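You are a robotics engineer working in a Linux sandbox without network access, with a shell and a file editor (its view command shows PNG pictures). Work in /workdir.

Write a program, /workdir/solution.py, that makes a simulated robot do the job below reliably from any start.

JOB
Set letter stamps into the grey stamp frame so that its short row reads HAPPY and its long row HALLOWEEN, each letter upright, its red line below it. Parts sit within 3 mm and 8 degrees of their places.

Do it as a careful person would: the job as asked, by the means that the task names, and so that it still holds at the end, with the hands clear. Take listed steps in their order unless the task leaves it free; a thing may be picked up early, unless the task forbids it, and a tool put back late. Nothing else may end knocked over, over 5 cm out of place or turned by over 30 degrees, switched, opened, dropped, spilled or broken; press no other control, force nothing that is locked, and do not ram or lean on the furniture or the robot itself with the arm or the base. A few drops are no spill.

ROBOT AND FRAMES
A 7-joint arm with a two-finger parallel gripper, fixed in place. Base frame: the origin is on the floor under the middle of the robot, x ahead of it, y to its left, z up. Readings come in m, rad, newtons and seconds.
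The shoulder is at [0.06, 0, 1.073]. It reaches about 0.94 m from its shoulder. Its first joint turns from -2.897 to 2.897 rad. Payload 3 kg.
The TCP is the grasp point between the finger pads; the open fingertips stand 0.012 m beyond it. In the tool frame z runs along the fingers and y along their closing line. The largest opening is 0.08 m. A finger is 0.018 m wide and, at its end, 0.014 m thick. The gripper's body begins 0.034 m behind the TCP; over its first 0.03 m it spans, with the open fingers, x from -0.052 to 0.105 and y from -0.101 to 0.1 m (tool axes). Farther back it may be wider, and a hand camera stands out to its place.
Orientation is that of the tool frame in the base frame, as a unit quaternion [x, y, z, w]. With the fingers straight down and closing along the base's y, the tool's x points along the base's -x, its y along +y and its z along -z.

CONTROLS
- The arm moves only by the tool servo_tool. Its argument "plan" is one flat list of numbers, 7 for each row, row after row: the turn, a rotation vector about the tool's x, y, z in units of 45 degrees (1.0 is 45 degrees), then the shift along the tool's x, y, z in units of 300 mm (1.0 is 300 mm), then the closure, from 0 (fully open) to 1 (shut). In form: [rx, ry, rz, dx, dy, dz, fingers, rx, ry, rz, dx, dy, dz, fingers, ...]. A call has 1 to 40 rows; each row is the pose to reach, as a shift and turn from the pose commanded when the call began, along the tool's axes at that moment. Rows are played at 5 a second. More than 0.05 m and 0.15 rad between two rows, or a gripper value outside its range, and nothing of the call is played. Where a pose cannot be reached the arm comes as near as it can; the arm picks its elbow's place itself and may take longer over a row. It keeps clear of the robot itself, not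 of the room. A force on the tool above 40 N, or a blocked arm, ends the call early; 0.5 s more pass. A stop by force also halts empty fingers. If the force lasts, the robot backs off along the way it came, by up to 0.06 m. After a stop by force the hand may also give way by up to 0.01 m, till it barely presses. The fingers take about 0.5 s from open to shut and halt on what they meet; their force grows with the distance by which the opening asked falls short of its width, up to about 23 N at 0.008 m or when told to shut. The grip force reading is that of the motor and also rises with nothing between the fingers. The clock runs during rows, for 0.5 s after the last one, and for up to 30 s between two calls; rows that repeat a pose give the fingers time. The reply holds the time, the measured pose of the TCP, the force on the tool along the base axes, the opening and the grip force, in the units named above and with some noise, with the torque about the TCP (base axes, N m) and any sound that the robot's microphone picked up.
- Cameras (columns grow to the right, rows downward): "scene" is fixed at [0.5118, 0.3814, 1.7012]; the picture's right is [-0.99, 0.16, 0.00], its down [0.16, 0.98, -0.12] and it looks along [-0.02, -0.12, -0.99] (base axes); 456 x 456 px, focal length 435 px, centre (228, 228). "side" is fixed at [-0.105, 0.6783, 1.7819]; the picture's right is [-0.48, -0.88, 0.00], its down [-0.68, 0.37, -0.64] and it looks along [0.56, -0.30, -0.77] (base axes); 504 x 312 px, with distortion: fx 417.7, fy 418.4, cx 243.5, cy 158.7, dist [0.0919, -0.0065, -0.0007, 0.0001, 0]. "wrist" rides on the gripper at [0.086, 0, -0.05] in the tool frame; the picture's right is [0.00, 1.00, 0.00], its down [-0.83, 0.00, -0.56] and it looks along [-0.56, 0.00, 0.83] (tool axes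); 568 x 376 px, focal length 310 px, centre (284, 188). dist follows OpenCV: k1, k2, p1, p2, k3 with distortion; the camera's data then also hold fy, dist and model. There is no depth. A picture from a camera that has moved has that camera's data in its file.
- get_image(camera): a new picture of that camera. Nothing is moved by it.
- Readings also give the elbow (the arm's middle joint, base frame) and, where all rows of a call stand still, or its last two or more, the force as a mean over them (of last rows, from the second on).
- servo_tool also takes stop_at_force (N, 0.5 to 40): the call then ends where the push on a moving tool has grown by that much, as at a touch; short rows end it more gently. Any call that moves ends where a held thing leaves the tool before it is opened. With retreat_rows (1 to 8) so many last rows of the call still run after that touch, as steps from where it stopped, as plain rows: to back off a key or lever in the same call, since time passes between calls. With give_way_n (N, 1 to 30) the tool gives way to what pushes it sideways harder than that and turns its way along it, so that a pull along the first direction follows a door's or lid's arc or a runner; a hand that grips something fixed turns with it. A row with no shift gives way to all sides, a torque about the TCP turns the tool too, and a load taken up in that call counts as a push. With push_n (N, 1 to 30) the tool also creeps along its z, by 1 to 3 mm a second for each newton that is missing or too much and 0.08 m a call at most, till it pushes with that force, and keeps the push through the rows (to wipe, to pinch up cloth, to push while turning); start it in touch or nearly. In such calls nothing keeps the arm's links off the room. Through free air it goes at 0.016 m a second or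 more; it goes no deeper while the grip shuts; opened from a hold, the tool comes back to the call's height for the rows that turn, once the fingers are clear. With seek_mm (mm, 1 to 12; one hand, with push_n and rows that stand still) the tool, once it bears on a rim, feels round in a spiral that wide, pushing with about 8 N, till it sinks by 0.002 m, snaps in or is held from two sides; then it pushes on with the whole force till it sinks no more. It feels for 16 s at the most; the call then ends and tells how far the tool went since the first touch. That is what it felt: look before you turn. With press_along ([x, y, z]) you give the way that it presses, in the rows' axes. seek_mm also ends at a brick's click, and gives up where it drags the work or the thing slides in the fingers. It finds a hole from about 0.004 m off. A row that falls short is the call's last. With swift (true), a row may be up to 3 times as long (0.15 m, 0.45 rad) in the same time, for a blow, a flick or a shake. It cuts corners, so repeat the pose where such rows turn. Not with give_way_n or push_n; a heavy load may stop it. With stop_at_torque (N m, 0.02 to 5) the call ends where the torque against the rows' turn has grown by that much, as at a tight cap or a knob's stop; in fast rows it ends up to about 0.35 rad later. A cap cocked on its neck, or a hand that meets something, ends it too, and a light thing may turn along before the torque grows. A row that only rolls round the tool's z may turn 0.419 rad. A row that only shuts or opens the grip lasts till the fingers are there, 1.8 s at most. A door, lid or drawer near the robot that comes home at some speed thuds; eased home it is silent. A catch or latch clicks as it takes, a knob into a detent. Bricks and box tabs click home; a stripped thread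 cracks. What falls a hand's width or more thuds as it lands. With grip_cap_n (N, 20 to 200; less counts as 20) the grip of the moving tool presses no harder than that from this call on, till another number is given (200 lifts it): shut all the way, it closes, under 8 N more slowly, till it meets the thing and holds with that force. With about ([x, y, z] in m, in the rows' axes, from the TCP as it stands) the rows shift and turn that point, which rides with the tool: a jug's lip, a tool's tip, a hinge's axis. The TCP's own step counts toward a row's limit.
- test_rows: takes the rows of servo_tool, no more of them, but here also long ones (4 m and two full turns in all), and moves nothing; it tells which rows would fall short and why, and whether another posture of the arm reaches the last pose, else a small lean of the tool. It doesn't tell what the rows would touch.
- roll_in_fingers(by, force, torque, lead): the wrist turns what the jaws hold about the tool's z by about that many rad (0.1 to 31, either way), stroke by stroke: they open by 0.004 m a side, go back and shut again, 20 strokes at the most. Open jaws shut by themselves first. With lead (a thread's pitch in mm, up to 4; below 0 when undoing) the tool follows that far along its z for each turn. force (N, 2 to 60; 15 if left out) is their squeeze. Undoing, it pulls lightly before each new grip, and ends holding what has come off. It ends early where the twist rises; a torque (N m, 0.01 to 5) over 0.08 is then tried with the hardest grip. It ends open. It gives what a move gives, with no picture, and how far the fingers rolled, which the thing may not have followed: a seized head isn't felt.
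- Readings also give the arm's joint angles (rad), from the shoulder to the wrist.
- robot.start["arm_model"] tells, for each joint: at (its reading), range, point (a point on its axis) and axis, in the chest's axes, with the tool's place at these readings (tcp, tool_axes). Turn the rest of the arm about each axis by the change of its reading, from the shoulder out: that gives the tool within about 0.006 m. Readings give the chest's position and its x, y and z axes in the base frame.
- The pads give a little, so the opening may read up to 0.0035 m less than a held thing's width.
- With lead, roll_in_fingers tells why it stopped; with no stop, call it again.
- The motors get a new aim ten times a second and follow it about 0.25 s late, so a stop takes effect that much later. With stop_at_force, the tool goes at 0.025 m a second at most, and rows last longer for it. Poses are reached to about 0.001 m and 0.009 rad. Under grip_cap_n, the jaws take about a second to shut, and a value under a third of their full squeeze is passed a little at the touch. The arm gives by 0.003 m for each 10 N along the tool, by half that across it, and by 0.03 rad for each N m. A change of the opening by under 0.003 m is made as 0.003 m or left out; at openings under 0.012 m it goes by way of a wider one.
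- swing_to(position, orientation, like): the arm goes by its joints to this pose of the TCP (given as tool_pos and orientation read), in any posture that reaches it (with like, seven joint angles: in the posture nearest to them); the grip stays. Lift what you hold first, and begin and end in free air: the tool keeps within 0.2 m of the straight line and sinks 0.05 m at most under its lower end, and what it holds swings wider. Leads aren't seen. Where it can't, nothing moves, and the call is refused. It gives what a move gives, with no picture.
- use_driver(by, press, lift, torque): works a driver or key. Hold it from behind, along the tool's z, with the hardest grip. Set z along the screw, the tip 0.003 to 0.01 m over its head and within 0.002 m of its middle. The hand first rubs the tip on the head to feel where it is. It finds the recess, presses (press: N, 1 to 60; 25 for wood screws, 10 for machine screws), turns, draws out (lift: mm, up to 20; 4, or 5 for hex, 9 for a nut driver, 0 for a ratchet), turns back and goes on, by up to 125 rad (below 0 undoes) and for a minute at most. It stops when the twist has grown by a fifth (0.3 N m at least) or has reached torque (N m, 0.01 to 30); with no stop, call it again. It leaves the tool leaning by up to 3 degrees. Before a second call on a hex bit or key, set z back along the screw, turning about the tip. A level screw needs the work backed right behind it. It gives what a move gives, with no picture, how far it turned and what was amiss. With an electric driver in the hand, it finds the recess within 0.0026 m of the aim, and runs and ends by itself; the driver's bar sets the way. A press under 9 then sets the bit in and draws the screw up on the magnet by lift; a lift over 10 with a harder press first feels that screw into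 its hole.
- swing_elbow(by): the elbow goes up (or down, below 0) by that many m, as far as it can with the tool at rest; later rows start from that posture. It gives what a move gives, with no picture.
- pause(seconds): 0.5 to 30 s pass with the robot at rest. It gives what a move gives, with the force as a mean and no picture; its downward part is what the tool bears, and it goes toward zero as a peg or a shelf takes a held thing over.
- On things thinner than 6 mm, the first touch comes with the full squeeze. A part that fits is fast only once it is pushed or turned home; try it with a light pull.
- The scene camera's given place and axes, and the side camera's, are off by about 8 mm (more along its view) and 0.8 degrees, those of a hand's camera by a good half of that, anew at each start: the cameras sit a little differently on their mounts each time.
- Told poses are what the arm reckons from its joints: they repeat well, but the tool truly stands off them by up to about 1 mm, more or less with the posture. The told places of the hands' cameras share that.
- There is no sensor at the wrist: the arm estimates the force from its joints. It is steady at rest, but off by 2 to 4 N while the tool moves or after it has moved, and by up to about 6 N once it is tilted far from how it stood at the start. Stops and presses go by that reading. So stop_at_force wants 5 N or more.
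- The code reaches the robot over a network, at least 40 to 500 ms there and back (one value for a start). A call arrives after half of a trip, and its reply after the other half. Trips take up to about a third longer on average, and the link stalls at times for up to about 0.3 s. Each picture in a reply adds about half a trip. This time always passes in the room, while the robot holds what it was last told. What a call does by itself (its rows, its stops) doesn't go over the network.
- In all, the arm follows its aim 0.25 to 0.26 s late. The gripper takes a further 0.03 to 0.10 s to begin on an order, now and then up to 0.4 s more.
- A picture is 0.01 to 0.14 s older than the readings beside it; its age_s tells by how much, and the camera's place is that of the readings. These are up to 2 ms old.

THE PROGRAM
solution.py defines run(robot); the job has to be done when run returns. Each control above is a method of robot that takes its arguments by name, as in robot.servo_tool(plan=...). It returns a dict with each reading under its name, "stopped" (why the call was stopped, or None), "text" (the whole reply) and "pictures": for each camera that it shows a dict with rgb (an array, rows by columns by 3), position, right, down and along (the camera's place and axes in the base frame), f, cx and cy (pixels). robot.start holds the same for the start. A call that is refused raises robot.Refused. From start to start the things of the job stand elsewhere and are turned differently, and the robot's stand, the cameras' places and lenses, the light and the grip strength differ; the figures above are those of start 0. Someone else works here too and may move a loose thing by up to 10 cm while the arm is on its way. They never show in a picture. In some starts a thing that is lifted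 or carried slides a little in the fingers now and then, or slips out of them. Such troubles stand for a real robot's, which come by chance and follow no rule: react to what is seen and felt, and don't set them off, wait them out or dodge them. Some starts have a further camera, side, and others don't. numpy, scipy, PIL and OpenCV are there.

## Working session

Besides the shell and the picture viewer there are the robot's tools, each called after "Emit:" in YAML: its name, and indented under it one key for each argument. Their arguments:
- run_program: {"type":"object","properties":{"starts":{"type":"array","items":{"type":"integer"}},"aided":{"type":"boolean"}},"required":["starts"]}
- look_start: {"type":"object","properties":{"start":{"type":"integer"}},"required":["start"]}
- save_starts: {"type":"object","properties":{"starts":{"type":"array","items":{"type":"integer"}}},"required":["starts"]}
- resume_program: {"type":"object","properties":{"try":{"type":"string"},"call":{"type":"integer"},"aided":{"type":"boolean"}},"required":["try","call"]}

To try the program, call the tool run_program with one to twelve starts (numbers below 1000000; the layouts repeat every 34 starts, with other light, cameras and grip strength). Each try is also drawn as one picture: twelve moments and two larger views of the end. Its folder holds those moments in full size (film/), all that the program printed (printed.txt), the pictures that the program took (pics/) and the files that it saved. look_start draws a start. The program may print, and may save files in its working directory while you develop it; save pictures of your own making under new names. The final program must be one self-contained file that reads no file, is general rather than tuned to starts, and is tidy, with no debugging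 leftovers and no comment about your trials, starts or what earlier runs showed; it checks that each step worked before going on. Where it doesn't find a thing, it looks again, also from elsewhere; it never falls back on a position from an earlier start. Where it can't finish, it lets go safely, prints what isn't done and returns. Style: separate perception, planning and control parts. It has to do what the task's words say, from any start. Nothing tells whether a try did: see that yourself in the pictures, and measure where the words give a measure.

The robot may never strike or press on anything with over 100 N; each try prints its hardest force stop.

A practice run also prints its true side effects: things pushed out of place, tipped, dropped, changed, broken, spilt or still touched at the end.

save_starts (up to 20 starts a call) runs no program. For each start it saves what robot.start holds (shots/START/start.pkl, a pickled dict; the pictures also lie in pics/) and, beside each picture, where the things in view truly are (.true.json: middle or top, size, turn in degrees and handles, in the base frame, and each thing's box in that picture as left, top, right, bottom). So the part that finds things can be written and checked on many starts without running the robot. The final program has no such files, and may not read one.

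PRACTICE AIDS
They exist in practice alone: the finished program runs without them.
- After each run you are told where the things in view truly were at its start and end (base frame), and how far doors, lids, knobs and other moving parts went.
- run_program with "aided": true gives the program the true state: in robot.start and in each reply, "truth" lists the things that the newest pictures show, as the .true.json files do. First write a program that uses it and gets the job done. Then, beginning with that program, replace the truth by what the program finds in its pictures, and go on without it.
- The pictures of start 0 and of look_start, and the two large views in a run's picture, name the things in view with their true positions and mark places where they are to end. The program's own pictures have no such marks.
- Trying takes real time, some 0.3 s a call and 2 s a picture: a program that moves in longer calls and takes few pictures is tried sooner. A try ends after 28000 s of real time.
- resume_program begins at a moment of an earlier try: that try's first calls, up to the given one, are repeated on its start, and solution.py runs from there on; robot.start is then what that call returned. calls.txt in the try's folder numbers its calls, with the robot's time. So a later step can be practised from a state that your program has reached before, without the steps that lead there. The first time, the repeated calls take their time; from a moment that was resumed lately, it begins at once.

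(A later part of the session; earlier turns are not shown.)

```bash
cd /workdir && ls && wc -l src/*.py solution.py && cat build.sh
```

```text
avg.pkl
build.sh
c0.npy
collect_old.py
data.py
devtail.py
e1.py
e10.py
e11.py
e12.py
e13.py
e14.py
e2.py
e3.py
e4.py
e5.py
e6.py
e7.py
e8.py
e9.py
ed.py
exlib.py
fitglyph.py
geo.py
lib.py
lib_old.py
mont.py
o1.txt
o2.txt
pics
pv.py
reach.py
runs
shots
show.sh
slides.py
solution.py
src
start0
summ.py
survey.py
t1.py
t10.py
t11.py
t12.py
t13.pkl
t13.py
t14.py
t15.py
t16.py
t17.py
t18.py
t19.py
t2.py
t20.py
t21.py
t22.py
t23.py
t24.pkl
t24.py
t25.py
t26.py
t27.py
t28.py
t3.py
t4.py
t5.py
t6.py
t7.py
t8.py
t9.py
v
vis.py
   149 src/a_common.py
   190 src/b_view.py
   161 src/c_plates.py
   166 src/d_letters.py
   144 src/e_stamps.py
    85 src/f_overview.py
   133 src/g_bench.py
    90 src/h_kin.py
    85 src/i_room.py
   178 src/j_plan.py
   138 src/m_control.py
   431 src/p_job.py
  2048 solution.py
  3998 total
cat src/[a-y]_*.py > lib.py
if [ "$1" = final ]; then cp lib.py solution.py; else cat lib.py devtail.py > solution.py; fi
python3 -c "import solution"
```

```bash
cd /workdir && cat src/p_job.py
```

```text
# ======================================================================================
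# The job
# ======================================================================================

# (twist, lean, distance, place along the frame) of the views that calibrate the hand camera
CALIBRATION_VIEWS = [(0, 0, 0.25, 0), (-90, 0, 0.24, -0.03), (-90, -20, 0.22, 0.05),
                     (0, 10, 0.21, 0.07), (0, -10, 0.21, -0.07), (90, 15, 0.2, 0.04),
                     (90, -20, 0.22, -0.04), (180, 0, 0.22, 0)]
LOOKING_DISTANCE = 0.2
PARKING_RADIUS = 0.4
READY_RADIUS = 0.62
STEPS_PER_SLOT = 10
# For each round over the open slots: how well a fallen stamp has to show to be believed, and the
# highest cost of a grasp. Awkward grasps thus wait till the table is emptier.
ROUNDS = [(0.52, 4), (0.52, np.inf), (0.47, np.inf), (0.43, np.inf)]
# offsets along and across the row, in mm, at which a stamp is tried on its socket
NUDGES = [(0, 0), (0, 0), (1.5, 0), (-1.5, 0), (0, 1.5), (0, -1.5), (3, 0), (-3, 0)]


def slot_name(slot):
    word, first = (SHORT_WORD, 0) if slot < len(SHORT_WORD) else (LONG_WORD, len(SHORT_WORD))
    return f"letter {slot - first + 1} ({TEXT[slot]}) of {word}"


@contextmanager
def reporting(context):
    """Prints a setback, or a fault in working out a picture, and goes on."""
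    try:
        yield
    except (Setback, ValueError, cv2.error) as setback:
        print(f"{context}: {setback}.")


class Job:
    def __init__(self, robot):
        self.arm = Arm(robot)
        self.safe_height = self.arm.pose[2, 3]
        self.bench = None
        self.hold = None        # the held stamp's pose in the tool frame
        self.tracker = None     # and what measures that pose
        self.last_seen = []     # places where stamps went missing
        self.doubted = 0        # fallen stamps that can't be taken, and may be something else
        self.written_off = 0    # stamps that a full search didn't find
        self.least_fit, self.most_cost = ROUNDS[0]
        self.surveyed = False

    # ---- moving --------------------------------------------------------------------------

    def swing_high(self, azimuth, radius, twist=0.0):
        arm = self.arm
        if arm.aim[2, 3] < self.safe_height - 0.02:
            arm.rise(self.safe_height - arm.aim[2, 3])
        arm.swing(tool_pose(around_shoulder(azimuth, radius, self.safe_height), azimuth + twist))

    def untangle(self, goal):
        """Takes an easy posture from which to go to the goal."""
        self.swing_high(azimuth_of(place(self.arm.aim)), READY_RADIUS, twist_of(goal) / 2)
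        self.feel_hold()

    def can_reach(self, goal):
        if self.arm.contorted:
            self.untangle(goal)
        return self.arm.can_reach(goal)

    def travel(self, goal, opening=None):
        """Goes over the things on the table to the goal. Tells whether it got there.

        The opening changes once the fingers are clear.
        """
        arm, obstacles = self.arm, Obstacles(self.bench)
        if opening is not None and abs(opening - arm.asked_opening) > MM:
            if not obstacles.passable(arm.aim, arm.opening):
                arm.rise(obstacles.above(arm.aim, FULL_OPENING)[2, 3] - arm.aim[2, 3])
            arm.asked_opening = opening
        for tangled in (arm.contorted, True):
            if tangled:
                self.untangle(goal)
            width = max(arm.opening, arm.asked_opening)
            arrived = arm.move(obstacles.passage(arm.aim, goal, width, self.hold))
            self.feel_hold()
            if arrived or tangled:
                return arrived

    def go_to(self, goal, opening=None):
        if not self.travel(goal, opening):
            raise Setback(f"a move ended early ({self.arm.reading['stopped'] or 'out of reach'})")

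    def parked_views(self):
        """Scene pictures with the arm out of the way, to one side and to the other."""
        middle = azimuth_of(transform(self.arm.view("scene").pose, UP))
        side = 1 if azimuth_of(place(self.arm.aim)) > middle else -1
        for azimuth in middle + np.array([side, -side]) * 55 * DEG:
            self.swing_high(azimuth, PARKING_RADIUS)
            yield self.arm.view("scene")
        self.swing_high(azimuth + side * 30 * DEG, READY_RADIUS)

    # ---- looking -------------------------------------------------------------------------

    def get_bearings(self):
        """Finds the frame, calibrates both cameras on it and takes stock of the table."""
        self.arm.asked_opening = FULL_OPENING
        for view in chain([self.arm.view("scene")], self.parked_views(), self.parked_views()):
            found = plates_in_overview(view, FRAME, np.arange(0.6, 0.95, 0.08), 3, 0.6)
            views = self.calibrate(frame_in_overview(view, found[0].pose)) if found else None
            if views:
                break
        else:
            raise Setback("the stamp frame was not found")
        self.take_overview()
        for view in views[::2]:
            self.bench.note_faces(view, place(self.bench.frame.pose), 0.2)

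    def calibrate(self, frame):
        """Looks at the frame from all sides. Gives the views if they agree on where it is."""
        arm, views, poses = self.arm, [], []
        self.swing_high(azimuth_of(place(frame)), READY_RADIUS)
        for twist, lean, distance, along in CALIBRATION_VIEWS:
            goal = aiming_pose(arm.mount, transform(frame, [along, 0, 0]),
                               azimuth_of(place(frame)) + twist * DEG, lean * DEG, distance)
            if not within_reach(goal, 6 * MM) or not arm.move(route(arm.aim, goal)):
                continue
            view = arm.look()
            rises = np.arange(-1, 2) if poses else np.arange(-6, 7)
            pose = frame_near(view, frame, 60 * MM, rises=rises * 10 * MM)
            if pose is not None:
                views.append(view)
                poses.append(pose)
                frame = poses[0]
        if len(views) < 5:
            return None
        correction, frame = calibrate_camera(views, poses)
        if min(fit_frame(view, frame, MM)[1] for view in views) < 0.4:
            return None
        arm.corrections["wrist"] = correction
        self.bench = Bench(frame)
        self.safe_height = self.bench.z + 0.24
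        return views

    def take_overview(self):
        bench, overviews = self.bench, []
        for view in self.parked_views():
            score, plate = search_plate_near(view, bench.frame, 50 * MM)
            if bench.overview is None and score > 0.6:
                error = bench.frame.pose @ inv(frame_in_overview(view, plate.pose))
                view.correction = inv(view.told) @ error @ view.pose
            overviews.append(Overview(view, bench.frame))
        bench.overview = best = max(overviews, key=lambda overview: overview.bare.sum())
        self.arm.corrections["scene"] = best.view.correction
        bench.forget([stamp for stamp in bench.stamps
                      if best.at(best.openness, place(stamp.pose)) > HEAD / 2])

    def look_at(self, point, count=1, distance=LOOKING_DISTANCE):
        """Views of a place on the table from as many sides."""
        arm, views = self.arm, []
        like = tool_pose(place(arm.aim), heading_of(arm.aim), -12 * DEG)
        target = np.r_[point[:2], self.bench.z + HEAD]
        for pose in plan_views(self.bench, arm.mount, target, distance, like, count):
            self.travel(pose, FULL_OPENING if self.hold is None else None)
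            views.append(arm.look())
        return views

    def survey(self, points):
        """Reads the standing stamps at these places."""
        points = sorted(points, key=azimuth_of)
        while points:
            group = [point for point in points if flat_distance(point, points[0]) < 0.13]
            middle = (np.min(group, axis=0) + np.max(group, axis=0)) / 2
            points = points[1:]
            for view in self.look_at(middle):
                self.bench.note_faces(view, middle, 0.17)
                points = [point for point in points if not self.bench.stamps_near(point, HEAD)
                          and not view.shows_well(np.r_[point[:2], self.bench.z + 2 * HEAD])]

    @property
    def sought(self):
        """How many stamps are still worth looking for."""
        return self.bench.missing() + self.doubted - self.written_off

    def examine(self, point, half=60 * MM):
        """Finds out afresh what stands or lies round a place."""
        bench, views = self.bench, self.look_at(point, 3)
        if not views:
            return
        sightings = [bench.note_faces(view, point, 0.14) for view in views]
        gone = set(bench.stamps_near(point, half)).difference(*sightings)
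        bench.forget(gone.intersection(bench.loose_stamps()))
        for tilts in (FLAT_TILTS, LEANING_TILTS):
            for _ in range(min(self.sought, 2)):
                for view, seen in zip(views, sightings):
                    bench.hide_stamps(view, seen)
                if not bench.note_fallen(views, point, half, tilts, self.least_fit):
                    break

    def search(self):
        """Looks further and further afield till all stamps are accounted for."""
        bench = self.bench

        def new_leads():
            return [lead for lead in bench.overview.leads if not bench.stamps_near(lead, 16 * MM)
                    and flat_distance(lead, SHOULDER) < 0.95]
        while self.last_seen and self.sought > 0:
            self.examine(self.last_seen.pop())
        self.last_seen = []
        if self.sought <= 0:
            return
        if self.surveyed:
            self.take_overview()
        self.surveyed = True
        self.survey(new_leads() + [s for rack in bench.overview.racks for s in rack.sockets])
        for point in 2 * new_leads() + search_raster(bench):
            if self.sought <= 0:
                return
            self.examine(point)
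        self.written_off += max(self.sought, 0)

    def track_frame(self, view):
        """Keeps up with the frame. Tells whether the view showed it where it was believed to be."""
        bench = self.bench
        pose, share = fit_frame(view, bench.frame.pose, filled=bench.filled_slots())
        if share > 0.45:
            bench.move_frame(pose)
        else:
            self.find_frame()
        return share > 0.45

    def find_frame(self):
        """Takes the frame's pose anew from overhead, in case that it has been moved."""
        bench = self.bench
        for distance, half in ((0.3, 0.14), (0.22, 0.02)):
            poses = [frame_near(view, bench.frame.pose, half, bench.filled_slots())
                     for view in self.look_at(place(bench.frame.pose), 2, distance)]
            poses = [pose for pose in poses if pose is not None]
            if not poses:
                raise Setback("the frame is not where it was")
            bench.move_frame(poses[-1])

    def check_hold(self):
        """Measures how the stamp sits in the fingers. Gives the view of what lies beyond them."""
        view = self.arm.view("wrist")
        self.hold = self.tracker.measure(view, self.arm.pose)
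        view.hide(transform(self.arm.pose @ self.hold, STAMP_CORNERS), 4)
        return self.arm.hide_fingers(view)

    def check_frame(self):
        """Reads the stamps in the frame afresh."""
        bench, seen = self.bench, []
        for slot in (6, 2, 12):
            for view in self.look_at(bench.frame.sockets[slot], distance=0.18):
                self.track_frame(view)
                seen += bench.note_faces(view, bench.frame.sockets[slot], 0.09)
        unseen = [stamp for stamp in bench.stamps
                  if bench.slot_of(stamp) is not None and stamp not in seen]
        self.last_seen += [stamp.top for stamp in unseen]
        bench.forget(unseen)

    # ---- handling ------------------------------------------------------------------------

    def lose(self, stamp, why):
        self.bench.forget([stamp])
        self.last_seen.append(stamp.top)
        raise Setback(why)

    def sight(self, stamp):
        """Reads a standing stamp from where the hand is. Gives the view and the face's place."""
        view = self.arm.look()
        if stamp not in self.bench.note_faces(view, stamp.top, 0.07):
            self.lose(stamp, f"the {stamp.letter} is not where it stood")
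        return view, stamp.top

    def approach(self, stamp, grasp, slot):
        """Brings the open fingers just over a standing stamp by sight. Gives the final Grasp."""
        arm, bench = self.arm, self.bench
        for pose in plan_views(bench, arm.mount, stamp.top, 0.14, grasp.tool):
            self.travel(pose, grasp.opening)
        first = self.sight(stamp)
        grasp, planned = plan_grasp(bench, stamp, stamp.letter == TEXT[slot]), stamp.pose
        if grasp is None:
            raise Setback(f"there is no room to take the {stamp.letter}")
        close = shifted(grasp.tool, UP * 24 * MM)
        self.go_to(close, grasp.opening)
        if lean_of(close) < 12 * DEG:
            top = triangulate([first, self.sight(stamp)])
            if norm(top - first[1]) > 9 * MM or abs(yaw_of(inv(planned) @ stamp.pose)) > 4 * DEG:
                raise Setback(f"the {stamp.letter} has shifted")
            stamp.pose = shifted(planned, top - first[1])
            grasp.tool = shifted(grasp.tool, top - first[1])
        return grasp

    def take(self, stamp, grasp, slot):
        arm, bench = self.arm, self.bench
        try:
            if not self.can_reach(grasp.tool):
                raise Setback("a grasp is out of reach")
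            if stamp.letter:
                grasp = self.approach(stamp, grasp, slot)
            else:
                self.go_to(Obstacles(bench).above(grasp.tool, grasp.opening), grasp.opening)
            if arm.lower(grasp.tool, touches=() if stamp.letter else (0,)) > 3 * MM:
                self.lose(stamp, "the hand met something on its way down")
            arm.grip(0)
            if not 0.85 * HEAD < arm.opening < grasp.opening - 2 * MM:
                arm.grip(grasp.opening)
                self.lose(stamp, "the fingers did not get hold of a stamp's head")
        except Setback:
            bench.failed_grasps.append(grasp.tool)
            raise
        self.tracker = HoldTracker(arm.view("wrist"), arm.pose, squared(inv(arm.pose) @ stamp.pose))
        self.hold = self.tracker.first_hold
        bench.forget([stamp])

    def insert(self, slot):
        """Tries the held stamp on its socket, and lets go if it goes home. Tells whether it did."""
        arm, bench = self.arm, self.bench
        for nudge in NUDGES:
            seated = bench.slot_pose(slot) @ inv(self.hold)
            self.go_to(Obstacles(bench).above(seated, arm.opening, self.hold))
            if not self.track_frame(self.check_hold()):
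                continue
            if not suits_slot(self.hold):
                break
            pressed = bench.slot_pose(slot) @ make_pose(np.r_[nudge, -1.5] * MM) @ inv(self.hold)
            short = arm.lower(pressed, touches=(MM, SHANK_LENGTH))
            self.feel_hold()
            if 4 * MM < short < SHANK_LENGTH - 3 * MM:
                short = arm.lower(pressed, touches=(MM, short), force=2 * TOUCH_FORCE)
            if short < 5 * MM:
                self.release(NARROW_PLAY)
                return True
        return False

    def feel_hold(self):
        """Makes sure that a stamp that was held is still in the fingers."""
        if self.hold is not None and self.arm.opening < HEAD / 2:
            self.release(NARROW_PLAY)
            raise Setback("the stamp slipped out of the fingers")

    def release(self, play):
        self.last_seen.append(place(self.arm.pose @ self.hold))
        self.arm.grip(held_width(self.hold) + play)
        self.hold = None

    def confirm(self, slot):
        """Lifts the hand off a stamp that was just set, and reads it where it sits."""
        stamp = Stamp(self.bench.slot_pose(slot), TEXT[slot])
        self.bench.stamps.append(stamp)
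        self.arm.rise(70 * MM)
        view = self.arm.look()
        self.track_frame(view)
        if stamp not in self.bench.note_faces(view, stamp.top, 0.8 * HEAD):
            self.bench.forget([stamp])
            raise Setback("the stamp is not seen in its socket")

    def set_down(self):
        """Puts the held stamp on an open part of the table, upright if the hold allows it."""
        arm, bench = self.arm, self.bench
        for spot, heading in islice(plan_rests(bench, self.hold, arm.aim), 12):
            rest = resting_pose(bench, self.hold, spot, heading)
            if not (self.can_reach(rest)
                    and self.travel(Obstacles(bench).above(rest, arm.opening, self.hold))):
                continue
            bench.note_faces(self.check_hold(), spot, 0.1)
            rest = resting_pose(bench, self.hold, spot, heading)
            if Obstacles(bench).gap(hand_points(rest, arm.opening + WIDE_PLAY, self.hold)) < 2 * MM:
                continue
            short = arm.lower(shifted(rest, -UP * 1.5 * MM), touches=(MM,))
            self.feel_hold()
            if short < 7 * MM:
                self.release(WIDE_PLAY)
                return spot
        lowest = transform(arm.aim @ self.hold, STAMP_CORNERS)[:, 2].min()
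        arm.lower(shifted(arm.aim, UP * (bench.z - lowest)), touches=np.arange(0, 0.1, 5 * MM))
        self.release(NARROW_PLAY)
        raise Setback("no open place was found to put a stamp down")

    # ---- the whole -----------------------------------------------------------------------

    def advance(self, slot):
        """Handles one stamp for the sake of a slot. Tells whether there was one to handle."""
        if self.hold is None:
            stamp, grasp = choose_stamp(self.bench, slot)
            if stamp is None or grasp.cost > self.most_cost:
                return False
            self.take(stamp, grasp, slot)
            if stamp.letter == TEXT[slot] and suits_slot(self.hold) and self.insert(slot):
                self.confirm(slot)
                return True
        self.survey([self.set_down()])
        return True

    def fill(self, slot):
        for _ in range(STEPS_PER_SLOT):
            with reporting(f"At {slot_name(slot)}"):
                if self.hold is None:
                    self.search()
                if slot not in self.bench.open_slots() or not self.advance(slot):
                    return

    def do(self):
        self.get_bearings()
        for least_fit, most_cost in ROUNDS:
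            self.least_fit, self.most_cost, self.written_off = least_fit, most_cost, 0
            self.doubted = sum(plan_grasp(self.bench, stamp, False) is None
                               for stamp in self.bench.stamps if not stamp.letter)
            for slot in self.bench.open_slots():
                self.fill(slot)
            with reporting("At the check of the frame"):
                self.check_frame()
                if not self.bench.open_slots():
                    return

    def withdraw(self):
        """Puts down what is still held and lifts the hand clear."""
        if self.hold is not None:
            with reporting("At the end"):
                self.set_down()
        self.arm.rise(max(self.safe_height - self.arm.aim[2, 3], 0))

    def report(self):
        slots = self.bench.open_slots() if self.bench else range(len(TEXT))
        if not slots:
            print(f"Done: the frame reads {SHORT_WORD} / {LONG_WORD}.")
        for slot in slots:
            print(f"Not done: {slot_name(slot)} is not set.")


def run(robot):
    job = Job(robot)
    for step in (job.do, job.withdraw):
        with reporting("Stopped"):
            step()
    job.report()
```

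Emit:
run_program:
  starts: [224,216,227,228,229,230,231,232,233,234,235,236]

```text
start 224: the program ran to its end; ended at 568 s after 292 calls; force stops 0; side effects: none; picture: runs/027_start224/film.png
truly, at the start (base frame, m): stamp frame middle [0.627, 0.024, 0.748], turned -84.0 degrees; letter h stamp middle [0.435, 0.225, 0.757], turned 25.0 degrees; letter a stamp middle [0.703, 0.268, 0.75], turned -152.0 degrees; letter p stamp middle [0.518, 0.054, 0.757], turned 71.0 degrees; letter p stamp middle [0.532, -0.254, 0.764], turned -91.0 degrees; letter y stamp middle [0.463, 0.145, 0.757], turned -149.0 degrees; letter h stamp middle [0.416, 0.069, 0.757], turned 36.0 degrees; letter a stamp middle [0.456, -0.337, 0.757], turned 36.0 degrees; letter l stamp middle [0.62, 0.312, 0.764], turned -90.0 degrees; letter l stamp middle [0.579, -0.255, 0.764], turned -91.0 degrees; letter o stamp middle [0.573, 0.265, 0.764], turned -90.0 degrees; letter w stamp middle [0.409, -0.248, 0.757], turned -16.0 degrees; letter e stamp middle [0.474, 0.278, 0.757], turned -76.0 degrees; letter e stamp middle [0.402, -0.078, 0.757], turned 148.0 degrees; letter n stamp middle [0.579, -0.208, 0.764], turned 89.0 degrees; letter t stamp middle [0.526, 0.265, 0.764], turned -90.0 degrees
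truly, at the end (base frame, m): stamp frame middle [0.627, 0.024, 0.748], turned -84.0 degrees; letter h stamp middle [0.65, 0.081, 0.758], turned -84.0 degrees; letter a stamp middle [0.599, 0.102, 0.758], turned -84.0 degrees; letter p stamp middle [0.658, -0.001, 0.758], turned -84.0 degrees; letter p stamp middle [0.655, 0.027, 0.758], turned -84.0 degrees; letter y stamp middle [0.661, -0.027, 0.758], turned -85.0 degrees; letter h stamp middle [0.596, 0.129, 0.758], turned -84.0 degrees; letter a stamp middle [0.652, 0.054, 0.758], turned -84.0 degrees; letter l stamp middle [0.602, 0.076, 0.758], turned -85.0 degrees; letter l stamp middle [0.605, 0.049, 0.758], turned -84.0 degrees; letter o stamp middle [0.608, 0.021, 0.758], turned -84.0 degrees; letter w stamp middle [0.61, -0.005, 0.758], turned -84.0 degrees; letter e stamp middle [0.616, -0.059, 0.758], turned -84.0 degrees; letter e stamp middle [0.613, -0.032, 0.758], turned -84.0 degrees; letter n stamp middle [0.619, -0.086, 0.758], turned -84.0 degrees; letter s stamp middle [0.532, -0.207, 0.764], turned -91.0 degrees
[292] Done: the frame reads HAPPY / HALLOWEEN.

start 216: the program ran to its end; ended at 459 s after 282 calls; force stops 0; side effects: none; picture: runs/027_start216/film.png
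truly, at the start (base frame, m): stamp frame middle [0.467, 0.373, 0.748], turned -45.0 degrees; letter h stamp middle [0.287, 0.277, 0.757], turned 33.0 degrees; letter a stamp middle [0.563, 0.5, 0.757], turned -106.0 degrees; letter p stamp middle [0.311, 0.339, 0.757], turned -53.0 degrees; letter p stamp middle [0.628, 0.116, 0.764], turned -45.0 degrees; letter y stamp middle [0.328, 0.656, 0.757], turned -162.0 degrees; letter h stamp middle [0.691, 0.355, 0.757], turned -64.0 degrees; letter a stamp middle [0.745, 0.292, 0.757], turned 33.0 degrees; letter l stamp middle [0.392, 0.646, 0.757], turned 102.0 degrees; letter l stamp middle [0.661, 0.149, 0.764], turned -45.0 degrees; letter o stamp middle [0.288, 0.522, 0.764], turned -45.0 degrees; letter w stamp middle [0.372, 0.262, 0.757], turned 118.0 degrees; letter e stamp middle [0.153, 0.39, 0.757], turned -10.0 degrees; letter e stamp middle [0.493, 0.492, 0.757], turned -25.0 degrees; letter n stamp middle [0.628, 0.182, 0.764], turned 135.0 degrees; letter s stamp middle [0.595, 0.149, 0.764], turned -45.0 degrees
truly, at the end (base frame, m): stamp frame middle [0.467, 0.373, 0.748], turned -45.0 degrees; letter h stamp middle [0.377, 0.436, 0.758], turned -46.0 degrees; letter a stamp middle [0.469, 0.412, 0.758], turned -46.0 degrees; letter p stamp middle [0.487, 0.393, 0.758], turned -46.0 degrees; letter p stamp middle [0.507, 0.373, 0.758], turned -45.0 degrees; letter y stamp middle [0.526, 0.354, 0.758], turned -45.0 degrees; letter h stamp middle [0.45, 0.431, 0.758], turned -45.0 degrees; letter a stamp middle [0.396, 0.417, 0.758], turned -45.0 degrees; letter l stamp middle [0.434, 0.378, 0.758], turned -45.0 degrees; letter l stamp middle [0.415, 0.398, 0.758], turned -45.0 degrees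; letter o stamp middle [0.453, 0.359, 0.758], turned -45.0 degrees; letter w stamp middle [0.473, 0.34, 0.758], turned -46.0 degrees; letter e stamp middle [0.491, 0.321, 0.758], turned -45.0 degrees; letter e stamp middle [0.51, 0.302, 0.758], turned -45.0 degrees; letter n stamp middle [0.529, 0.282, 0.758], turned -45.0 degrees; letter s stamp middle [0.595, 0.149, 0.764], turned -45.0 degrees
[282] Done: the frame reads HAPPY / HALLOWEEN.

start 227: the program ran to its end; ended at 487 s after 254 calls; force stops 0; side effects: none; picture: runs/027_start227/film.png
truly, at the start (base frame, m): stamp frame middle [0.442, 0.426, 0.748], turned -44.0 degrees; letter h stamp middle [0.568, 0.463, 0.757], turned -55.0 degrees; letter a stamp middle [0.341, 0.672, 0.757], turned 74.0 degrees; letter p stamp middle [0.194, 0.445, 0.757], turned 85.0 degrees; letter p stamp middle [0.593, 0.151, 0.764], turned -45.0 degrees; letter y stamp middle [0.157, 0.416, 0.757], turned -4.0 degrees; letter h stamp middle [0.66, 0.309, 0.757], turned 12.0 degrees; letter a stamp middle [0.37, 0.274, 0.757], turned -173.0 degrees; letter l stamp middle [0.38, 0.345, 0.757], turned -53.0 degrees; letter l stamp middle [0.626, 0.185, 0.764], turned -45.0 degrees; letter o stamp middle [0.253, 0.557, 0.764], turned -45.0 degrees; letter w stamp middle [0.421, 0.2, 0.757], turned -179.0 degrees; letter e stamp middle [0.242, 0.382, 0.757], turned 60.0 degrees; letter e stamp middle [0.453, 0.262, 0.757], turned 127.0 degrees; letter n stamp middle [0.593, 0.218, 0.764], turned 135.0 degrees; letter t stamp middle [0.22, 0.524, 0.764], turned -45.0 degrees
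truly, at the end (base frame, m): stamp frame middle [0.442, 0.426, 0.748], turned -44.0 degrees; letter h stamp middle [0.423, 0.483, 0.758], turned -44.0 degrees; letter a stamp middle [0.37, 0.468, 0.758], turned -44.0 degrees; letter p stamp middle [0.461, 0.447, 0.758], turned -44.0 degrees; letter p stamp middle [0.481, 0.428, 0.758], turned -44.0 degrees; letter y stamp middle [0.501, 0.409, 0.758], turned -44.0 degrees; letter h stamp middle [0.35, 0.487, 0.758], turned -44.0 degrees; letter a stamp middle [0.442, 0.465, 0.758], turned -44.0 degrees; letter l stamp middle [0.39, 0.449, 0.758], turned -44.0 degrees; letter l stamp middle [0.409, 0.431, 0.758], turned -44.0 degrees; letter o stamp middle [0.429, 0.412, 0.758], turned -44.0 degrees; letter w stamp middle [0.448, 0.394, 0.758], turned -44.0 degrees; letter e stamp middle [0.468, 0.375, 0.758], turned -44.0 degrees; letter e stamp middle [0.487, 0.355, 0.758], turned -44.0 degrees; letter n stamp middle [0.507, 0.337, 0.758], turned -44.0 degrees; letter s stamp middle [0.559, 0.184, 0.764], turned -45.0 degrees
[254] Done: the frame reads HAPPY / HALLOWEEN.

start 228: the program ran to its end; ended at 516 s after 256 calls; force stops 0; side effects: none; picture: runs/027_start228/film.png
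truly, at the start (base frame, m): stamp frame middle [0.483, 0.522, 0.748], turned -36.0 degrees; letter h stamp middle [0.248, 0.547, 0.757], turned 27.0 degrees; letter a stamp middle [0.437, 0.416, 0.757], turned -90.0 degrees; letter p stamp middle [0.199, 0.518, 0.757], turned -157.0 degrees; letter p stamp middle [0.628, 0.257, 0.764], turned -45.0 degrees; letter y stamp middle [0.349, 0.417, 0.757], turned -172.0 degrees; letter h stamp middle [0.546, 0.241, 0.757], turned -16.0 degrees; letter a stamp middle [0.665, 0.501, 0.757], turned 144.0 degrees; letter l stamp middle [0.544, 0.67, 0.757], turned -90.0 degrees; letter l stamp middle [0.661, 0.291, 0.764], turned -45.0 degrees; letter o stamp middle [0.289, 0.663, 0.764], turned -45.0 degrees; letter w stamp middle [0.417, 0.317, 0.757], turned 144.0 degrees; letter e stamp middle [0.143, 0.557, 0.757], turned -152.0 degrees; letter e stamp middle [0.317, 0.495, 0.757], turned 98.0 degrees; letter n stamp middle [0.628, 0.324, 0.764], turned 135.0 degrees; letter t stamp middle [0.255, 0.63, 0.764], turned -45.0 degrees
truly, at the end (base frame, m): stamp frame middle [0.483, 0.522, 0.748], turned -36.0 degrees; letter h stamp middle [0.384, 0.57, 0.758], turned -36.0 degrees; letter a stamp middle [0.405, 0.554, 0.758], turned -36.0 degrees; letter p stamp middle [0.499, 0.545, 0.758], turned -36.0 degrees; letter p stamp middle [0.521, 0.529, 0.758], turned -36.0 degrees; letter y stamp middle [0.542, 0.513, 0.758], turned -36.0 degrees; letter h stamp middle [0.455, 0.577, 0.758], turned -35.0 degrees; letter a stamp middle [0.477, 0.561, 0.758], turned -36.0 degrees; letter l stamp middle [0.427, 0.539, 0.758], turned -36.0 degrees; letter l stamp middle [0.449, 0.522, 0.758], turned -36.0 degrees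; letter o stamp middle [0.471, 0.506, 0.758], turned -36.0 degrees; letter w stamp middle [0.493, 0.49, 0.758], turned -36.0 degrees; letter e stamp middle [0.514, 0.475, 0.758], turned -36.0 degrees; letter e stamp middle [0.536, 0.458, 0.758], turned -36.0 degrees; letter n stamp middle [0.558, 0.442, 0.758], turned -36.0 degrees; letter s stamp middle [0.594, 0.291, 0.764], turned -45.0 degrees
[256] Done: the frame reads HAPPY / HALLOWEEN.

start 229: the program ran to its end; ended at 412 s after 247 calls; force stops 0; side effects: none; picture: runs/027_start229/film.png
truly, at the start (base frame, m): stamp frame middle [0.55, 0.43, 0.748], turned -44.0 degrees; letter h stamp middle [0.417, 0.362, 0.757], turned -155.0 degrees; letter a stamp middle [0.399, 0.46, 0.757], turned -89.0 degrees; letter p stamp middle [0.539, 0.585, 0.757], turned 16.0 degrees; letter p stamp middle [0.699, 0.187, 0.764], turned -45.0 degrees; letter y stamp middle [0.345, 0.348, 0.757], turned -60.0 degrees; letter h stamp middle [0.382, 0.323, 0.757], turned -131.0 degrees; letter a stamp middle [0.471, 0.343, 0.757], turned 24.0 degrees; letter l stamp middle [0.492, 0.704, 0.757], turned 42.0 degrees; letter l stamp middle [0.732, 0.22, 0.764], turned -45.0 degrees; letter o stamp middle [0.363, 0.593, 0.764], turned -53.0 degrees; letter w stamp middle [0.698, 0.415, 0.757], turned -11.0 degrees; letter e stamp middle [0.588, 0.641, 0.757], turned 77.0 degrees; letter e stamp middle [0.619, 0.093, 0.757], turned 80.0 degrees; letter n stamp middle [0.699, 0.253, 0.764], turned 135.0 degrees; letter s stamp middle [0.665, 0.22, 0.764], turned -45.0 degrees
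truly, at the end (base frame, m): stamp frame middle [0.55, 0.43, 0.748], turned -44.0 degrees; letter h stamp middle [0.531, 0.489, 0.758], turned -44.0 degrees; letter a stamp middle [0.55, 0.47, 0.758], turned -44.0 degrees; letter p stamp middle [0.569, 0.451, 0.758], turned -44.0 degrees; letter p stamp middle [0.589, 0.432, 0.758], turned -44.0 degrees; letter y stamp middle [0.608, 0.413, 0.758], turned -44.0 degrees; letter h stamp middle [0.459, 0.491, 0.758], turned -44.0 degrees; letter a stamp middle [0.478, 0.472, 0.758], turned -44.0 degrees; letter l stamp middle [0.517, 0.435, 0.758], turned -44.0 degrees; letter l stamp middle [0.497, 0.454, 0.758], turned -44.0 degrees; letter o stamp middle [0.536, 0.416, 0.758], turned -44.0 degrees; letter w stamp middle [0.556, 0.397, 0.758], turned -44.0 degrees; letter e stamp middle [0.594, 0.36, 0.758], turned -43.0 degrees; letter e stamp middle [0.575, 0.379, 0.758], turned -44.0 degrees; letter n stamp middle [0.613, 0.341, 0.758], turned -45.0 degrees; letter s stamp middle [0.665, 0.22, 0.764], turned -45.0 degrees
[247] Done: the frame reads HAPPY / HALLOWEEN.

start 230: the program ran to its end; ended at 495 s after 258 calls; force stops 0; side effects: none; picture: runs/027_start230/film.png
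truly, at the start (base frame, m): stamp frame middle [0.475, 0.584, 0.748], turned -44.0 degrees; letter h stamp middle [0.35, 0.461, 0.757], turned -123.0 degrees; letter a stamp middle [0.518, 0.731, 0.757], turned 53.0 degrees; letter p stamp middle [0.461, 0.725, 0.757], turned 24.0 degrees; letter p stamp middle [0.628, 0.328, 0.764], turned -45.0 degrees; letter y stamp middle [0.334, 0.522, 0.757], turned -120.0 degrees; letter h stamp middle [0.474, 0.436, 0.757], turned 6.0 degrees; letter a stamp middle [0.38, 0.532, 0.757], turned 125.0 degrees; letter l stamp middle [0.276, 0.546, 0.757], turned 42.0 degrees; letter l stamp middle [0.661, 0.361, 0.764], turned -45.0 degrees; letter o stamp middle [0.288, 0.734, 0.764], turned -45.0 degrees; letter w stamp middle [0.5, 0.353, 0.757], turned -33.0 degrees; letter e stamp middle [0.244, 0.584, 0.757], turned -48.0 degrees; letter e stamp middle [0.475, 0.302, 0.757], turned 128.0 degrees; letter n stamp middle [0.628, 0.395, 0.764], turned 135.0 degrees; letter t stamp middle [0.255, 0.701, 0.764], turned -45.0 degrees
truly, at the end (base frame, m): stamp frame middle [0.475, 0.584, 0.748], turned -44.0 degrees; letter h stamp middle [0.384, 0.644, 0.758], turned -44.0 degrees; letter a stamp middle [0.404, 0.626, 0.758], turned -44.0 degrees; letter p stamp middle [0.514, 0.586, 0.758], turned -44.0 degrees; letter p stamp middle [0.495, 0.605, 0.758], turned -44.0 degrees; letter y stamp middle [0.533, 0.567, 0.758], turned -44.0 degrees; letter h stamp middle [0.455, 0.642, 0.758], turned -44.0 degrees; letter a stamp middle [0.475, 0.624, 0.758], turned -44.0 degrees; letter l stamp middle [0.423, 0.607, 0.758], turned -44.0 degrees; letter l stamp middle [0.442, 0.589, 0.758], turned -44.0 degrees; letter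 o stamp middle [0.461, 0.57, 0.758], turned -44.0 degrees; letter w stamp middle [0.481, 0.552, 0.758], turned -44.0 degrees; letter e stamp middle [0.5, 0.532, 0.758], turned -44.0 degrees; letter e stamp middle [0.52, 0.514, 0.758], turned -44.0 degrees; letter n stamp middle [0.539, 0.495, 0.758], turned -44.0 degrees; letter s stamp middle [0.595, 0.361, 0.764], turned -45.0 degrees
[258] Done: the frame reads HAPPY / HALLOWEEN.

start 231: the program ran to its end; ended at 487 s after 247 calls; force stops 0; side effects: none; picture: runs/027_start231/film.png
truly, at the start (base frame, m): stamp frame middle [0.396, 0.524, 0.748], turned -44.0 degrees; letter h stamp middle [0.154, 0.477, 0.757], turned -37.0 degrees; letter a stamp middle [0.187, 0.505, 0.757], turned -60.0 degrees; letter p stamp middle [0.475, 0.75, 0.757], turned -91.0 degrees; letter p stamp middle [0.557, 0.257, 0.764], turned -45.0 degrees; letter y stamp middle [0.451, 0.677, 0.757], turned -176.0 degrees; letter h stamp middle [0.326, 0.433, 0.757], turned -169.0 degrees; letter a stamp middle [0.5, 0.566, 0.757], turned -36.0 degrees; letter l stamp middle [0.251, 0.522, 0.757], turned -161.0 degrees; letter l stamp middle [0.59, 0.291, 0.764], turned -45.0 degrees; letter o stamp middle [0.218, 0.663, 0.764], turned -45.0 degrees; letter w stamp middle [0.237, 0.419, 0.757], turned 15.0 degrees; letter e stamp middle [0.141, 0.716, 0.757], turned -46.0 degrees; letter e stamp middle [0.529, 0.179, 0.757], turned -82.0 degrees; letter n stamp middle [0.557, 0.324, 0.764], turned 135.0 degrees; letter s stamp middle [0.524, 0.291, 0.764], turned -45.0 degrees
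truly, at the end (base frame, m): stamp frame middle [0.396, 0.524, 0.748], turned -44.0 degrees; letter h stamp middle [0.305, 0.584, 0.758], turned -44.0 degrees; letter a stamp middle [0.324, 0.565, 0.758], turned -44.0 degrees; letter p stamp middle [0.435, 0.525, 0.758], turned -44.0 degrees; letter p stamp middle [0.416, 0.544, 0.758], turned -44.0 degrees; letter y stamp middle [0.455, 0.506, 0.758], turned -44.0 degrees; letter h stamp middle [0.377, 0.582, 0.758], turned -44.0 degrees; letter a stamp middle [0.396, 0.563, 0.758], turned -44.0 degrees; letter l stamp middle [0.344, 0.547, 0.758], turned -44.0 degrees; letter l stamp middle [0.363, 0.528, 0.758], turned -44.0 degrees; letter o stamp middle [0.382, 0.509, 0.758], turned -44.0 degrees; letter w stamp middle [0.402, 0.49, 0.758], turned -44.0 degrees; letter e stamp middle [0.44, 0.453, 0.758], turned -44.0 degrees; letter e stamp middle [0.421, 0.472, 0.758], turned -44.0 degrees; letter n stamp middle [0.46, 0.434, 0.758], turned -44.0 degrees; letter s stamp middle [0.524, 0.291, 0.764], turned -45.0 degrees
[43] At letter 1 (H) of HAPPY: the H is not where it stood.
[247] Done: the frame reads HAPPY / HALLOWEEN.

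start 232: the program ran to its end; ended at 588 s after 311 calls; force stops 0; side effects: none; picture: runs/027_start232/film.png
truly, at the start (base frame, m): stamp frame middle [0.377, 0.471, 0.748], turned -40.0 degrees; letter h stamp middle [0.451, 0.532, 0.757], turned 29.0 degrees; letter a stamp middle [0.332, 0.381, 0.757], turned -78.0 degrees; letter p stamp middle [0.408, 0.602, 0.757], turned -167.0 degrees; letter p stamp middle [0.528, 0.218, 0.764], turned -44.0 degrees; letter y stamp middle [0.053, 0.543, 0.757], turned 44.0 degrees; letter h stamp middle [0.544, 0.12, 0.757], turned -170.0 degrees; letter a stamp middle [0.281, 0.4, 0.757], turned 65.0 degrees; letter l stamp middle [0.343, 0.737, 0.757], turned 42.0 degrees; letter l stamp middle [0.561, 0.252, 0.764], turned -44.0 degrees; letter o stamp middle [0.182, 0.628, 0.764], turned -45.0 degrees; letter w stamp middle [0.438, 0.211, 0.757], turned -150.0 degrees; letter e stamp middle [0.273, 0.772, 0.757], turned 104.0 degrees; letter e stamp middle [0.481, 0.501, 0.757], turned 5.0 degrees; letter n stamp middle [0.527, 0.284, 0.764], turned 136.0 degrees; letter s stamp middle [0.495, 0.25, 0.764], turned -44.0 degrees
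truly, at the end (base frame, m): stamp frame middle [0.377, 0.471, 0.748], turned -40.0 degrees; letter h stamp middle [0.282, 0.526, 0.758], turned -41.0 degrees; letter a stamp middle [0.302, 0.509, 0.758], turned -40.0 degrees; letter p stamp middle [0.395, 0.493, 0.758], turned -40.0 degrees; letter p stamp middle [0.415, 0.475, 0.758], turned -40.0 degrees; letter y stamp middle [0.436, 0.458, 0.758], turned -41.0 degrees; letter h stamp middle [0.354, 0.527, 0.758], turned -41.0 degrees; letter a stamp middle [0.374, 0.51, 0.758], turned -40.0 degrees; letter l stamp middle [0.322, 0.491, 0.758], turned -41.0 degrees; letter l stamp middle [0.343, 0.473, 0.758], turned -41.0 degrees; letter o stamp middle [0.364, 0.456, 0.758], turned -41.0 degrees; letter w stamp middle [0.384, 0.439, 0.758], turned -41.0 degrees; letter e stamp middle [0.425, 0.404, 0.758], turned -40.0 degrees; letter e stamp middle [0.405, 0.421, 0.758], turned -41.0 degrees; letter n stamp middle [0.447, 0.386, 0.758], turned -41.0 degrees; letter s stamp middle [0.494, 0.25, 0.764], turned -44.0 degrees
[126] At letter 1 (H) of HALLOWEEN: the H is not where it stood.
[311] Done: the frame reads HAPPY / HALLOWEEN.

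start 233: the program ran to its end; ended at 561 s after 307 calls; force stops 0; side effects: none; picture: runs/027_start233/film.png
truly, at the start (base frame, m): stamp frame middle [0.522, 0.559, 0.748], turned -54.0 degrees; letter h stamp middle [0.169, 0.646, 0.757], turned -89.0 degrees; letter a stamp middle [0.392, 0.765, 0.757], turned -105.0 degrees; letter p stamp middle [0.485, 0.435, 0.757], turned 57.0 degrees; letter p stamp middle [0.663, 0.293, 0.764], turned -45.0 degrees; letter y stamp middle [0.396, 0.82, 0.757], turned -57.0 degrees; letter h stamp middle [0.327, 0.559, 0.757], turned 54.0 degrees; letter a stamp middle [0.611, 0.185, 0.757], turned -141.0 degrees; letter l stamp middle [0.296, 0.473, 0.757], turned -108.0 degrees; letter l stamp middle [0.697, 0.326, 0.764], turned -45.0 degrees; letter o stamp middle [0.296, 0.697, 0.764], turned -50.0 degrees; letter w stamp middle [0.475, 0.35, 0.757], turned 95.0 degrees; letter e stamp middle [0.209, 0.576, 0.757], turned -48.0 degrees; letter e stamp middle [0.742, 0.51, 0.757], turned 50.0 degrees; letter n stamp middle [0.663, 0.359, 0.764], turned 135.0 degrees; letter t stamp middle [0.26, 0.666, 0.764], turned -50.0 degrees
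truly, at the end (base frame, m): stamp frame middle [0.522, 0.559, 0.748], turned -54.0 degrees; letter h stamp middle [0.443, 0.634, 0.758], turned -54.0 degrees; letter a stamp middle [0.458, 0.612, 0.758], turned -54.0 degrees; letter p stamp middle [0.545, 0.576, 0.758], turned -54.0 degrees; letter p stamp middle [0.561, 0.553, 0.758], turned -53.0 degrees; letter y stamp middle [0.577, 0.533, 0.758], turned -54.0 degrees; letter h stamp middle [0.513, 0.619, 0.758], turned -54.0 degrees; letter a stamp middle [0.529, 0.598, 0.758], turned -54.0 degrees; letter l stamp middle [0.474, 0.59, 0.758], turned -54.0 degrees; letter l stamp middle [0.49, 0.569, 0.758], turned -54.0 degrees; letter o stamp middle [0.506, 0.547, 0.758], turned -54.0 degrees; letter w stamp middle [0.522, 0.525, 0.758], turned -54.0 degrees; letter e stamp middle [0.538, 0.503, 0.758], turned -53.0 degrees; letter e stamp middle [0.554, 0.482, 0.758], turned -54.0 degrees; letter n stamp middle [0.57, 0.461, 0.758], turned -54.0 degrees; letter s stamp middle [0.63, 0.326, 0.764], turned -45.0 degrees
[187] At letter 6 (W) of HALLOWEEN: the stamp slipped out of the fingers.
[307] Done: the frame reads HAPPY / HALLOWEEN.

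start 234: the program ran to its end; ended at 484 s after 248 calls; force stops 0; side effects: none; picture: runs/027_start234/film.png
truly, at the start (base frame, m): stamp frame middle [0.444, 0.479, 0.748], turned -45.0 degrees; letter h stamp middle [0.168, 0.47, 0.757], turned -153.0 degrees; letter a stamp middle [0.311, 0.36, 0.757], turned -16.0 degrees; letter p stamp middle [0.351, 0.43, 0.757], turned 80.0 degrees; letter p stamp middle [0.593, 0.222, 0.764], turned -45.0 degrees; letter y stamp middle [0.488, 0.637, 0.757], turned -6.0 degrees; letter h stamp middle [0.476, 0.226, 0.757], turned -53.0 degrees; letter a stamp middle [0.545, 0.125, 0.757], turned -58.0 degrees; letter l stamp middle [0.269, 0.496, 0.757], turned 161.0 degrees; letter l stamp middle [0.626, 0.255, 0.764], turned -45.0 degrees; letter o stamp middle [0.247, 0.626, 0.764], turned -48.0 degrees; letter w stamp middle [0.365, 0.293, 0.757], turned 178.0 degrees; letter e stamp middle [0.582, 0.556, 0.757], turned 136.0 degrees; letter e stamp middle [0.533, 0.186, 0.757], turned -100.0 degrees; letter n stamp middle [0.593, 0.288, 0.764], turned 135.0 degrees; letter s stamp middle [0.559, 0.255, 0.764], turned -45.0 degrees
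truly, at the end (base frame, m): stamp frame middle [0.444, 0.479, 0.748], turned -45.0 degrees; letter h stamp middle [0.354, 0.542, 0.758], turned -45.0 degrees; letter a stamp middle [0.373, 0.523, 0.758], turned -45.0 degrees; letter p stamp middle [0.483, 0.48, 0.758], turned -46.0 degrees; letter p stamp middle [0.464, 0.499, 0.758], turned -45.0 degrees; letter y stamp middle [0.502, 0.461, 0.758], turned -45.0 degrees; letter h stamp middle [0.426, 0.537, 0.758], turned -45.0 degrees; letter a stamp middle [0.445, 0.518, 0.758], turned -46.0 degrees; letter l stamp middle [0.392, 0.503, 0.758], turned -45.0 degrees; letter l stamp middle [0.411, 0.485, 0.758], turned -46.0 degrees; letter o stamp middle [0.43, 0.465, 0.758], turned -45.0 degrees; letter w stamp middle [0.449, 0.446, 0.758], turned -45.0 degrees; letter e stamp middle [0.468, 0.427, 0.758], turned -46.0 degrees; letter e stamp middle [0.487, 0.408, 0.758], turned -45.0 degrees; letter n stamp middle [0.506, 0.389, 0.758], turned -45.0 degrees; letter s stamp middle [0.559, 0.255, 0.764], turned -45.0 degrees
[248] Done: the frame reads HAPPY / HALLOWEEN.

start 235: the program ran to its end; ended at 575 s after 282 calls; force stops 0; side effects: none; picture: runs/027_start235/film.png
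truly, at the start (base frame, m): stamp frame middle [0.449, 0.422, 0.748], turned -47.0 degrees; letter h stamp middle [0.569, 0.443, 0.757], turned -153.0 degrees; letter a stamp middle [0.298, 0.427, 0.757], turned 14.0 degrees; letter p stamp middle [0.419, 0.703, 0.757], turned 104.0 degrees; letter p stamp middle [0.637, 0.186, 0.764], turned -44.0 degrees; letter y stamp middle [0.37, 0.28, 0.757], turned -161.0 degrees; letter h stamp middle [0.587, 0.55, 0.757], turned -134.0 degrees; letter a stamp middle [0.525, 0.123, 0.757], turned -112.0 degrees; letter l stamp middle [0.52, 0.535, 0.757], turned -99.0 degrees; letter l stamp middle [0.669, 0.219, 0.764], turned -44.0 degrees; letter o stamp middle [0.272, 0.594, 0.764], turned -43.0 degrees; letter w stamp middle [0.46, 0.264, 0.757], turned -168.0 degrees; letter e stamp middle [0.475, 0.689, 0.757], turned 0.0 degrees; letter e stamp middle [0.773, 0.272, 0.757], turned 116.0 degrees; letter n stamp middle [0.636, 0.252, 0.764], turned 136.0 degrees; letter t stamp middle [0.24, 0.56, 0.764], turned -43.0 degrees
truly, at the end (base frame, m): stamp frame middle [0.449, 0.422, 0.748], turned -47.0 degrees; letter h stamp middle [0.433, 0.48, 0.758], turned -47.0 degrees; letter a stamp middle [0.451, 0.46, 0.758], turned -47.0 degrees; letter p stamp middle [0.487, 0.421, 0.758], turned -48.0 degrees; letter p stamp middle [0.469, 0.441, 0.758], turned -47.0 degrees; letter y stamp middle [0.506, 0.401, 0.758], turned -48.0 degrees; letter h stamp middle [0.361, 0.488, 0.758], turned -48.0 degrees; letter a stamp middle [0.38, 0.468, 0.758], turned -48.0 degrees; letter l stamp middle [0.397, 0.449, 0.758], turned -48.0 degrees; letter l stamp middle [0.416, 0.429, 0.758], turned -48.0 degrees; letter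 o stamp middle [0.434, 0.408, 0.758], turned -48.0 degrees; letter w stamp middle [0.452, 0.389, 0.758], turned -48.0 degrees; letter e stamp middle [0.489, 0.349, 0.758], turned -49.0 degrees; letter e stamp middle [0.47, 0.368, 0.758], turned -48.0 degrees; letter n stamp middle [0.507, 0.329, 0.758], turned -48.0 degrees; letter s stamp middle [0.603, 0.219, 0.764], turned -45.0 degrees
[167] At letter 3 (L) of HALLOWEEN: the L is not where it stood.
[282] Done: the frame reads HAPPY / HALLOWEEN.

start 236: the program ran to its end; ended at 580 s after 280 calls; force stops 0; side effects: none; picture: runs/027_start236/film.png
truly, at the start (base frame, m): stamp frame middle [0.574, 0.474, 0.748], turned -36.0 degrees; letter h stamp middle [0.66, 0.583, 0.757], turned -113.0 degrees; letter a stamp middle [0.408, 0.41, 0.757], turned 146.0 degrees; letter p stamp middle [0.331, 0.69, 0.757], turned 65.0 degrees; letter p stamp middle [0.734, 0.222, 0.764], turned -45.0 degrees; letter y stamp middle [0.473, 0.377, 0.757], turned 68.0 degrees; letter h stamp middle [0.387, 0.459, 0.757], turned -117.0 degrees; letter a stamp middle [0.583, 0.215, 0.757], turned -90.0 degrees; letter l stamp middle [0.56, 0.682, 0.757], turned -173.0 degrees; letter l stamp middle [0.767, 0.255, 0.764], turned -45.0 degrees; letter o stamp middle [0.395, 0.628, 0.764], turned -45.0 degrees; letter w stamp middle [0.54, 0.268, 0.757], turned -159.0 degrees; letter e stamp middle [0.291, 0.465, 0.757], turned -52.0 degrees; letter e stamp middle [0.717, 0.126, 0.757], turned -94.0 degrees; letter n stamp middle [0.734, 0.288, 0.764], turned 135.0 degrees; letter s stamp middle [0.701, 0.255, 0.764], turned -45.0 degrees
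truly, at the end (base frame, m): stamp frame middle [0.574, 0.474, 0.748], turned -36.0 degrees; letter h stamp middle [0.475, 0.521, 0.758], turned -36.0 degrees; letter a stamp middle [0.497, 0.505, 0.758], turned -36.0 degrees; letter p stamp middle [0.612, 0.481, 0.758], turned -36.0 degrees; letter p stamp middle [0.59, 0.497, 0.758], turned -36.0 degrees; letter y stamp middle [0.634, 0.465, 0.758], turned -36.0 degrees; letter h stamp middle [0.547, 0.528, 0.758], turned -36.0 degrees; letter a stamp middle [0.568, 0.513, 0.758], turned -36.0 degrees; letter l stamp middle [0.54, 0.474, 0.758], turned -36.0 degrees; letter l stamp middle [0.518, 0.49, 0.758], turned -36.0 degrees; letter o stamp middle [0.562, 0.457, 0.758], turned -36.0 degrees; letter w stamp middle [0.584, 0.442, 0.758], turned -35.0 degrees; letter e stamp middle [0.628, 0.411, 0.758], turned -35.0 degrees; letter e stamp middle [0.606, 0.427, 0.758], turned -36.0 degrees; letter n stamp middle [0.649, 0.395, 0.758], turned -36.0 degrees; letter s stamp middle [0.701, 0.255, 0.764], turned -45.0 degrees
[280] Done: the frame reads HAPPY / HALLOWEEN.
```

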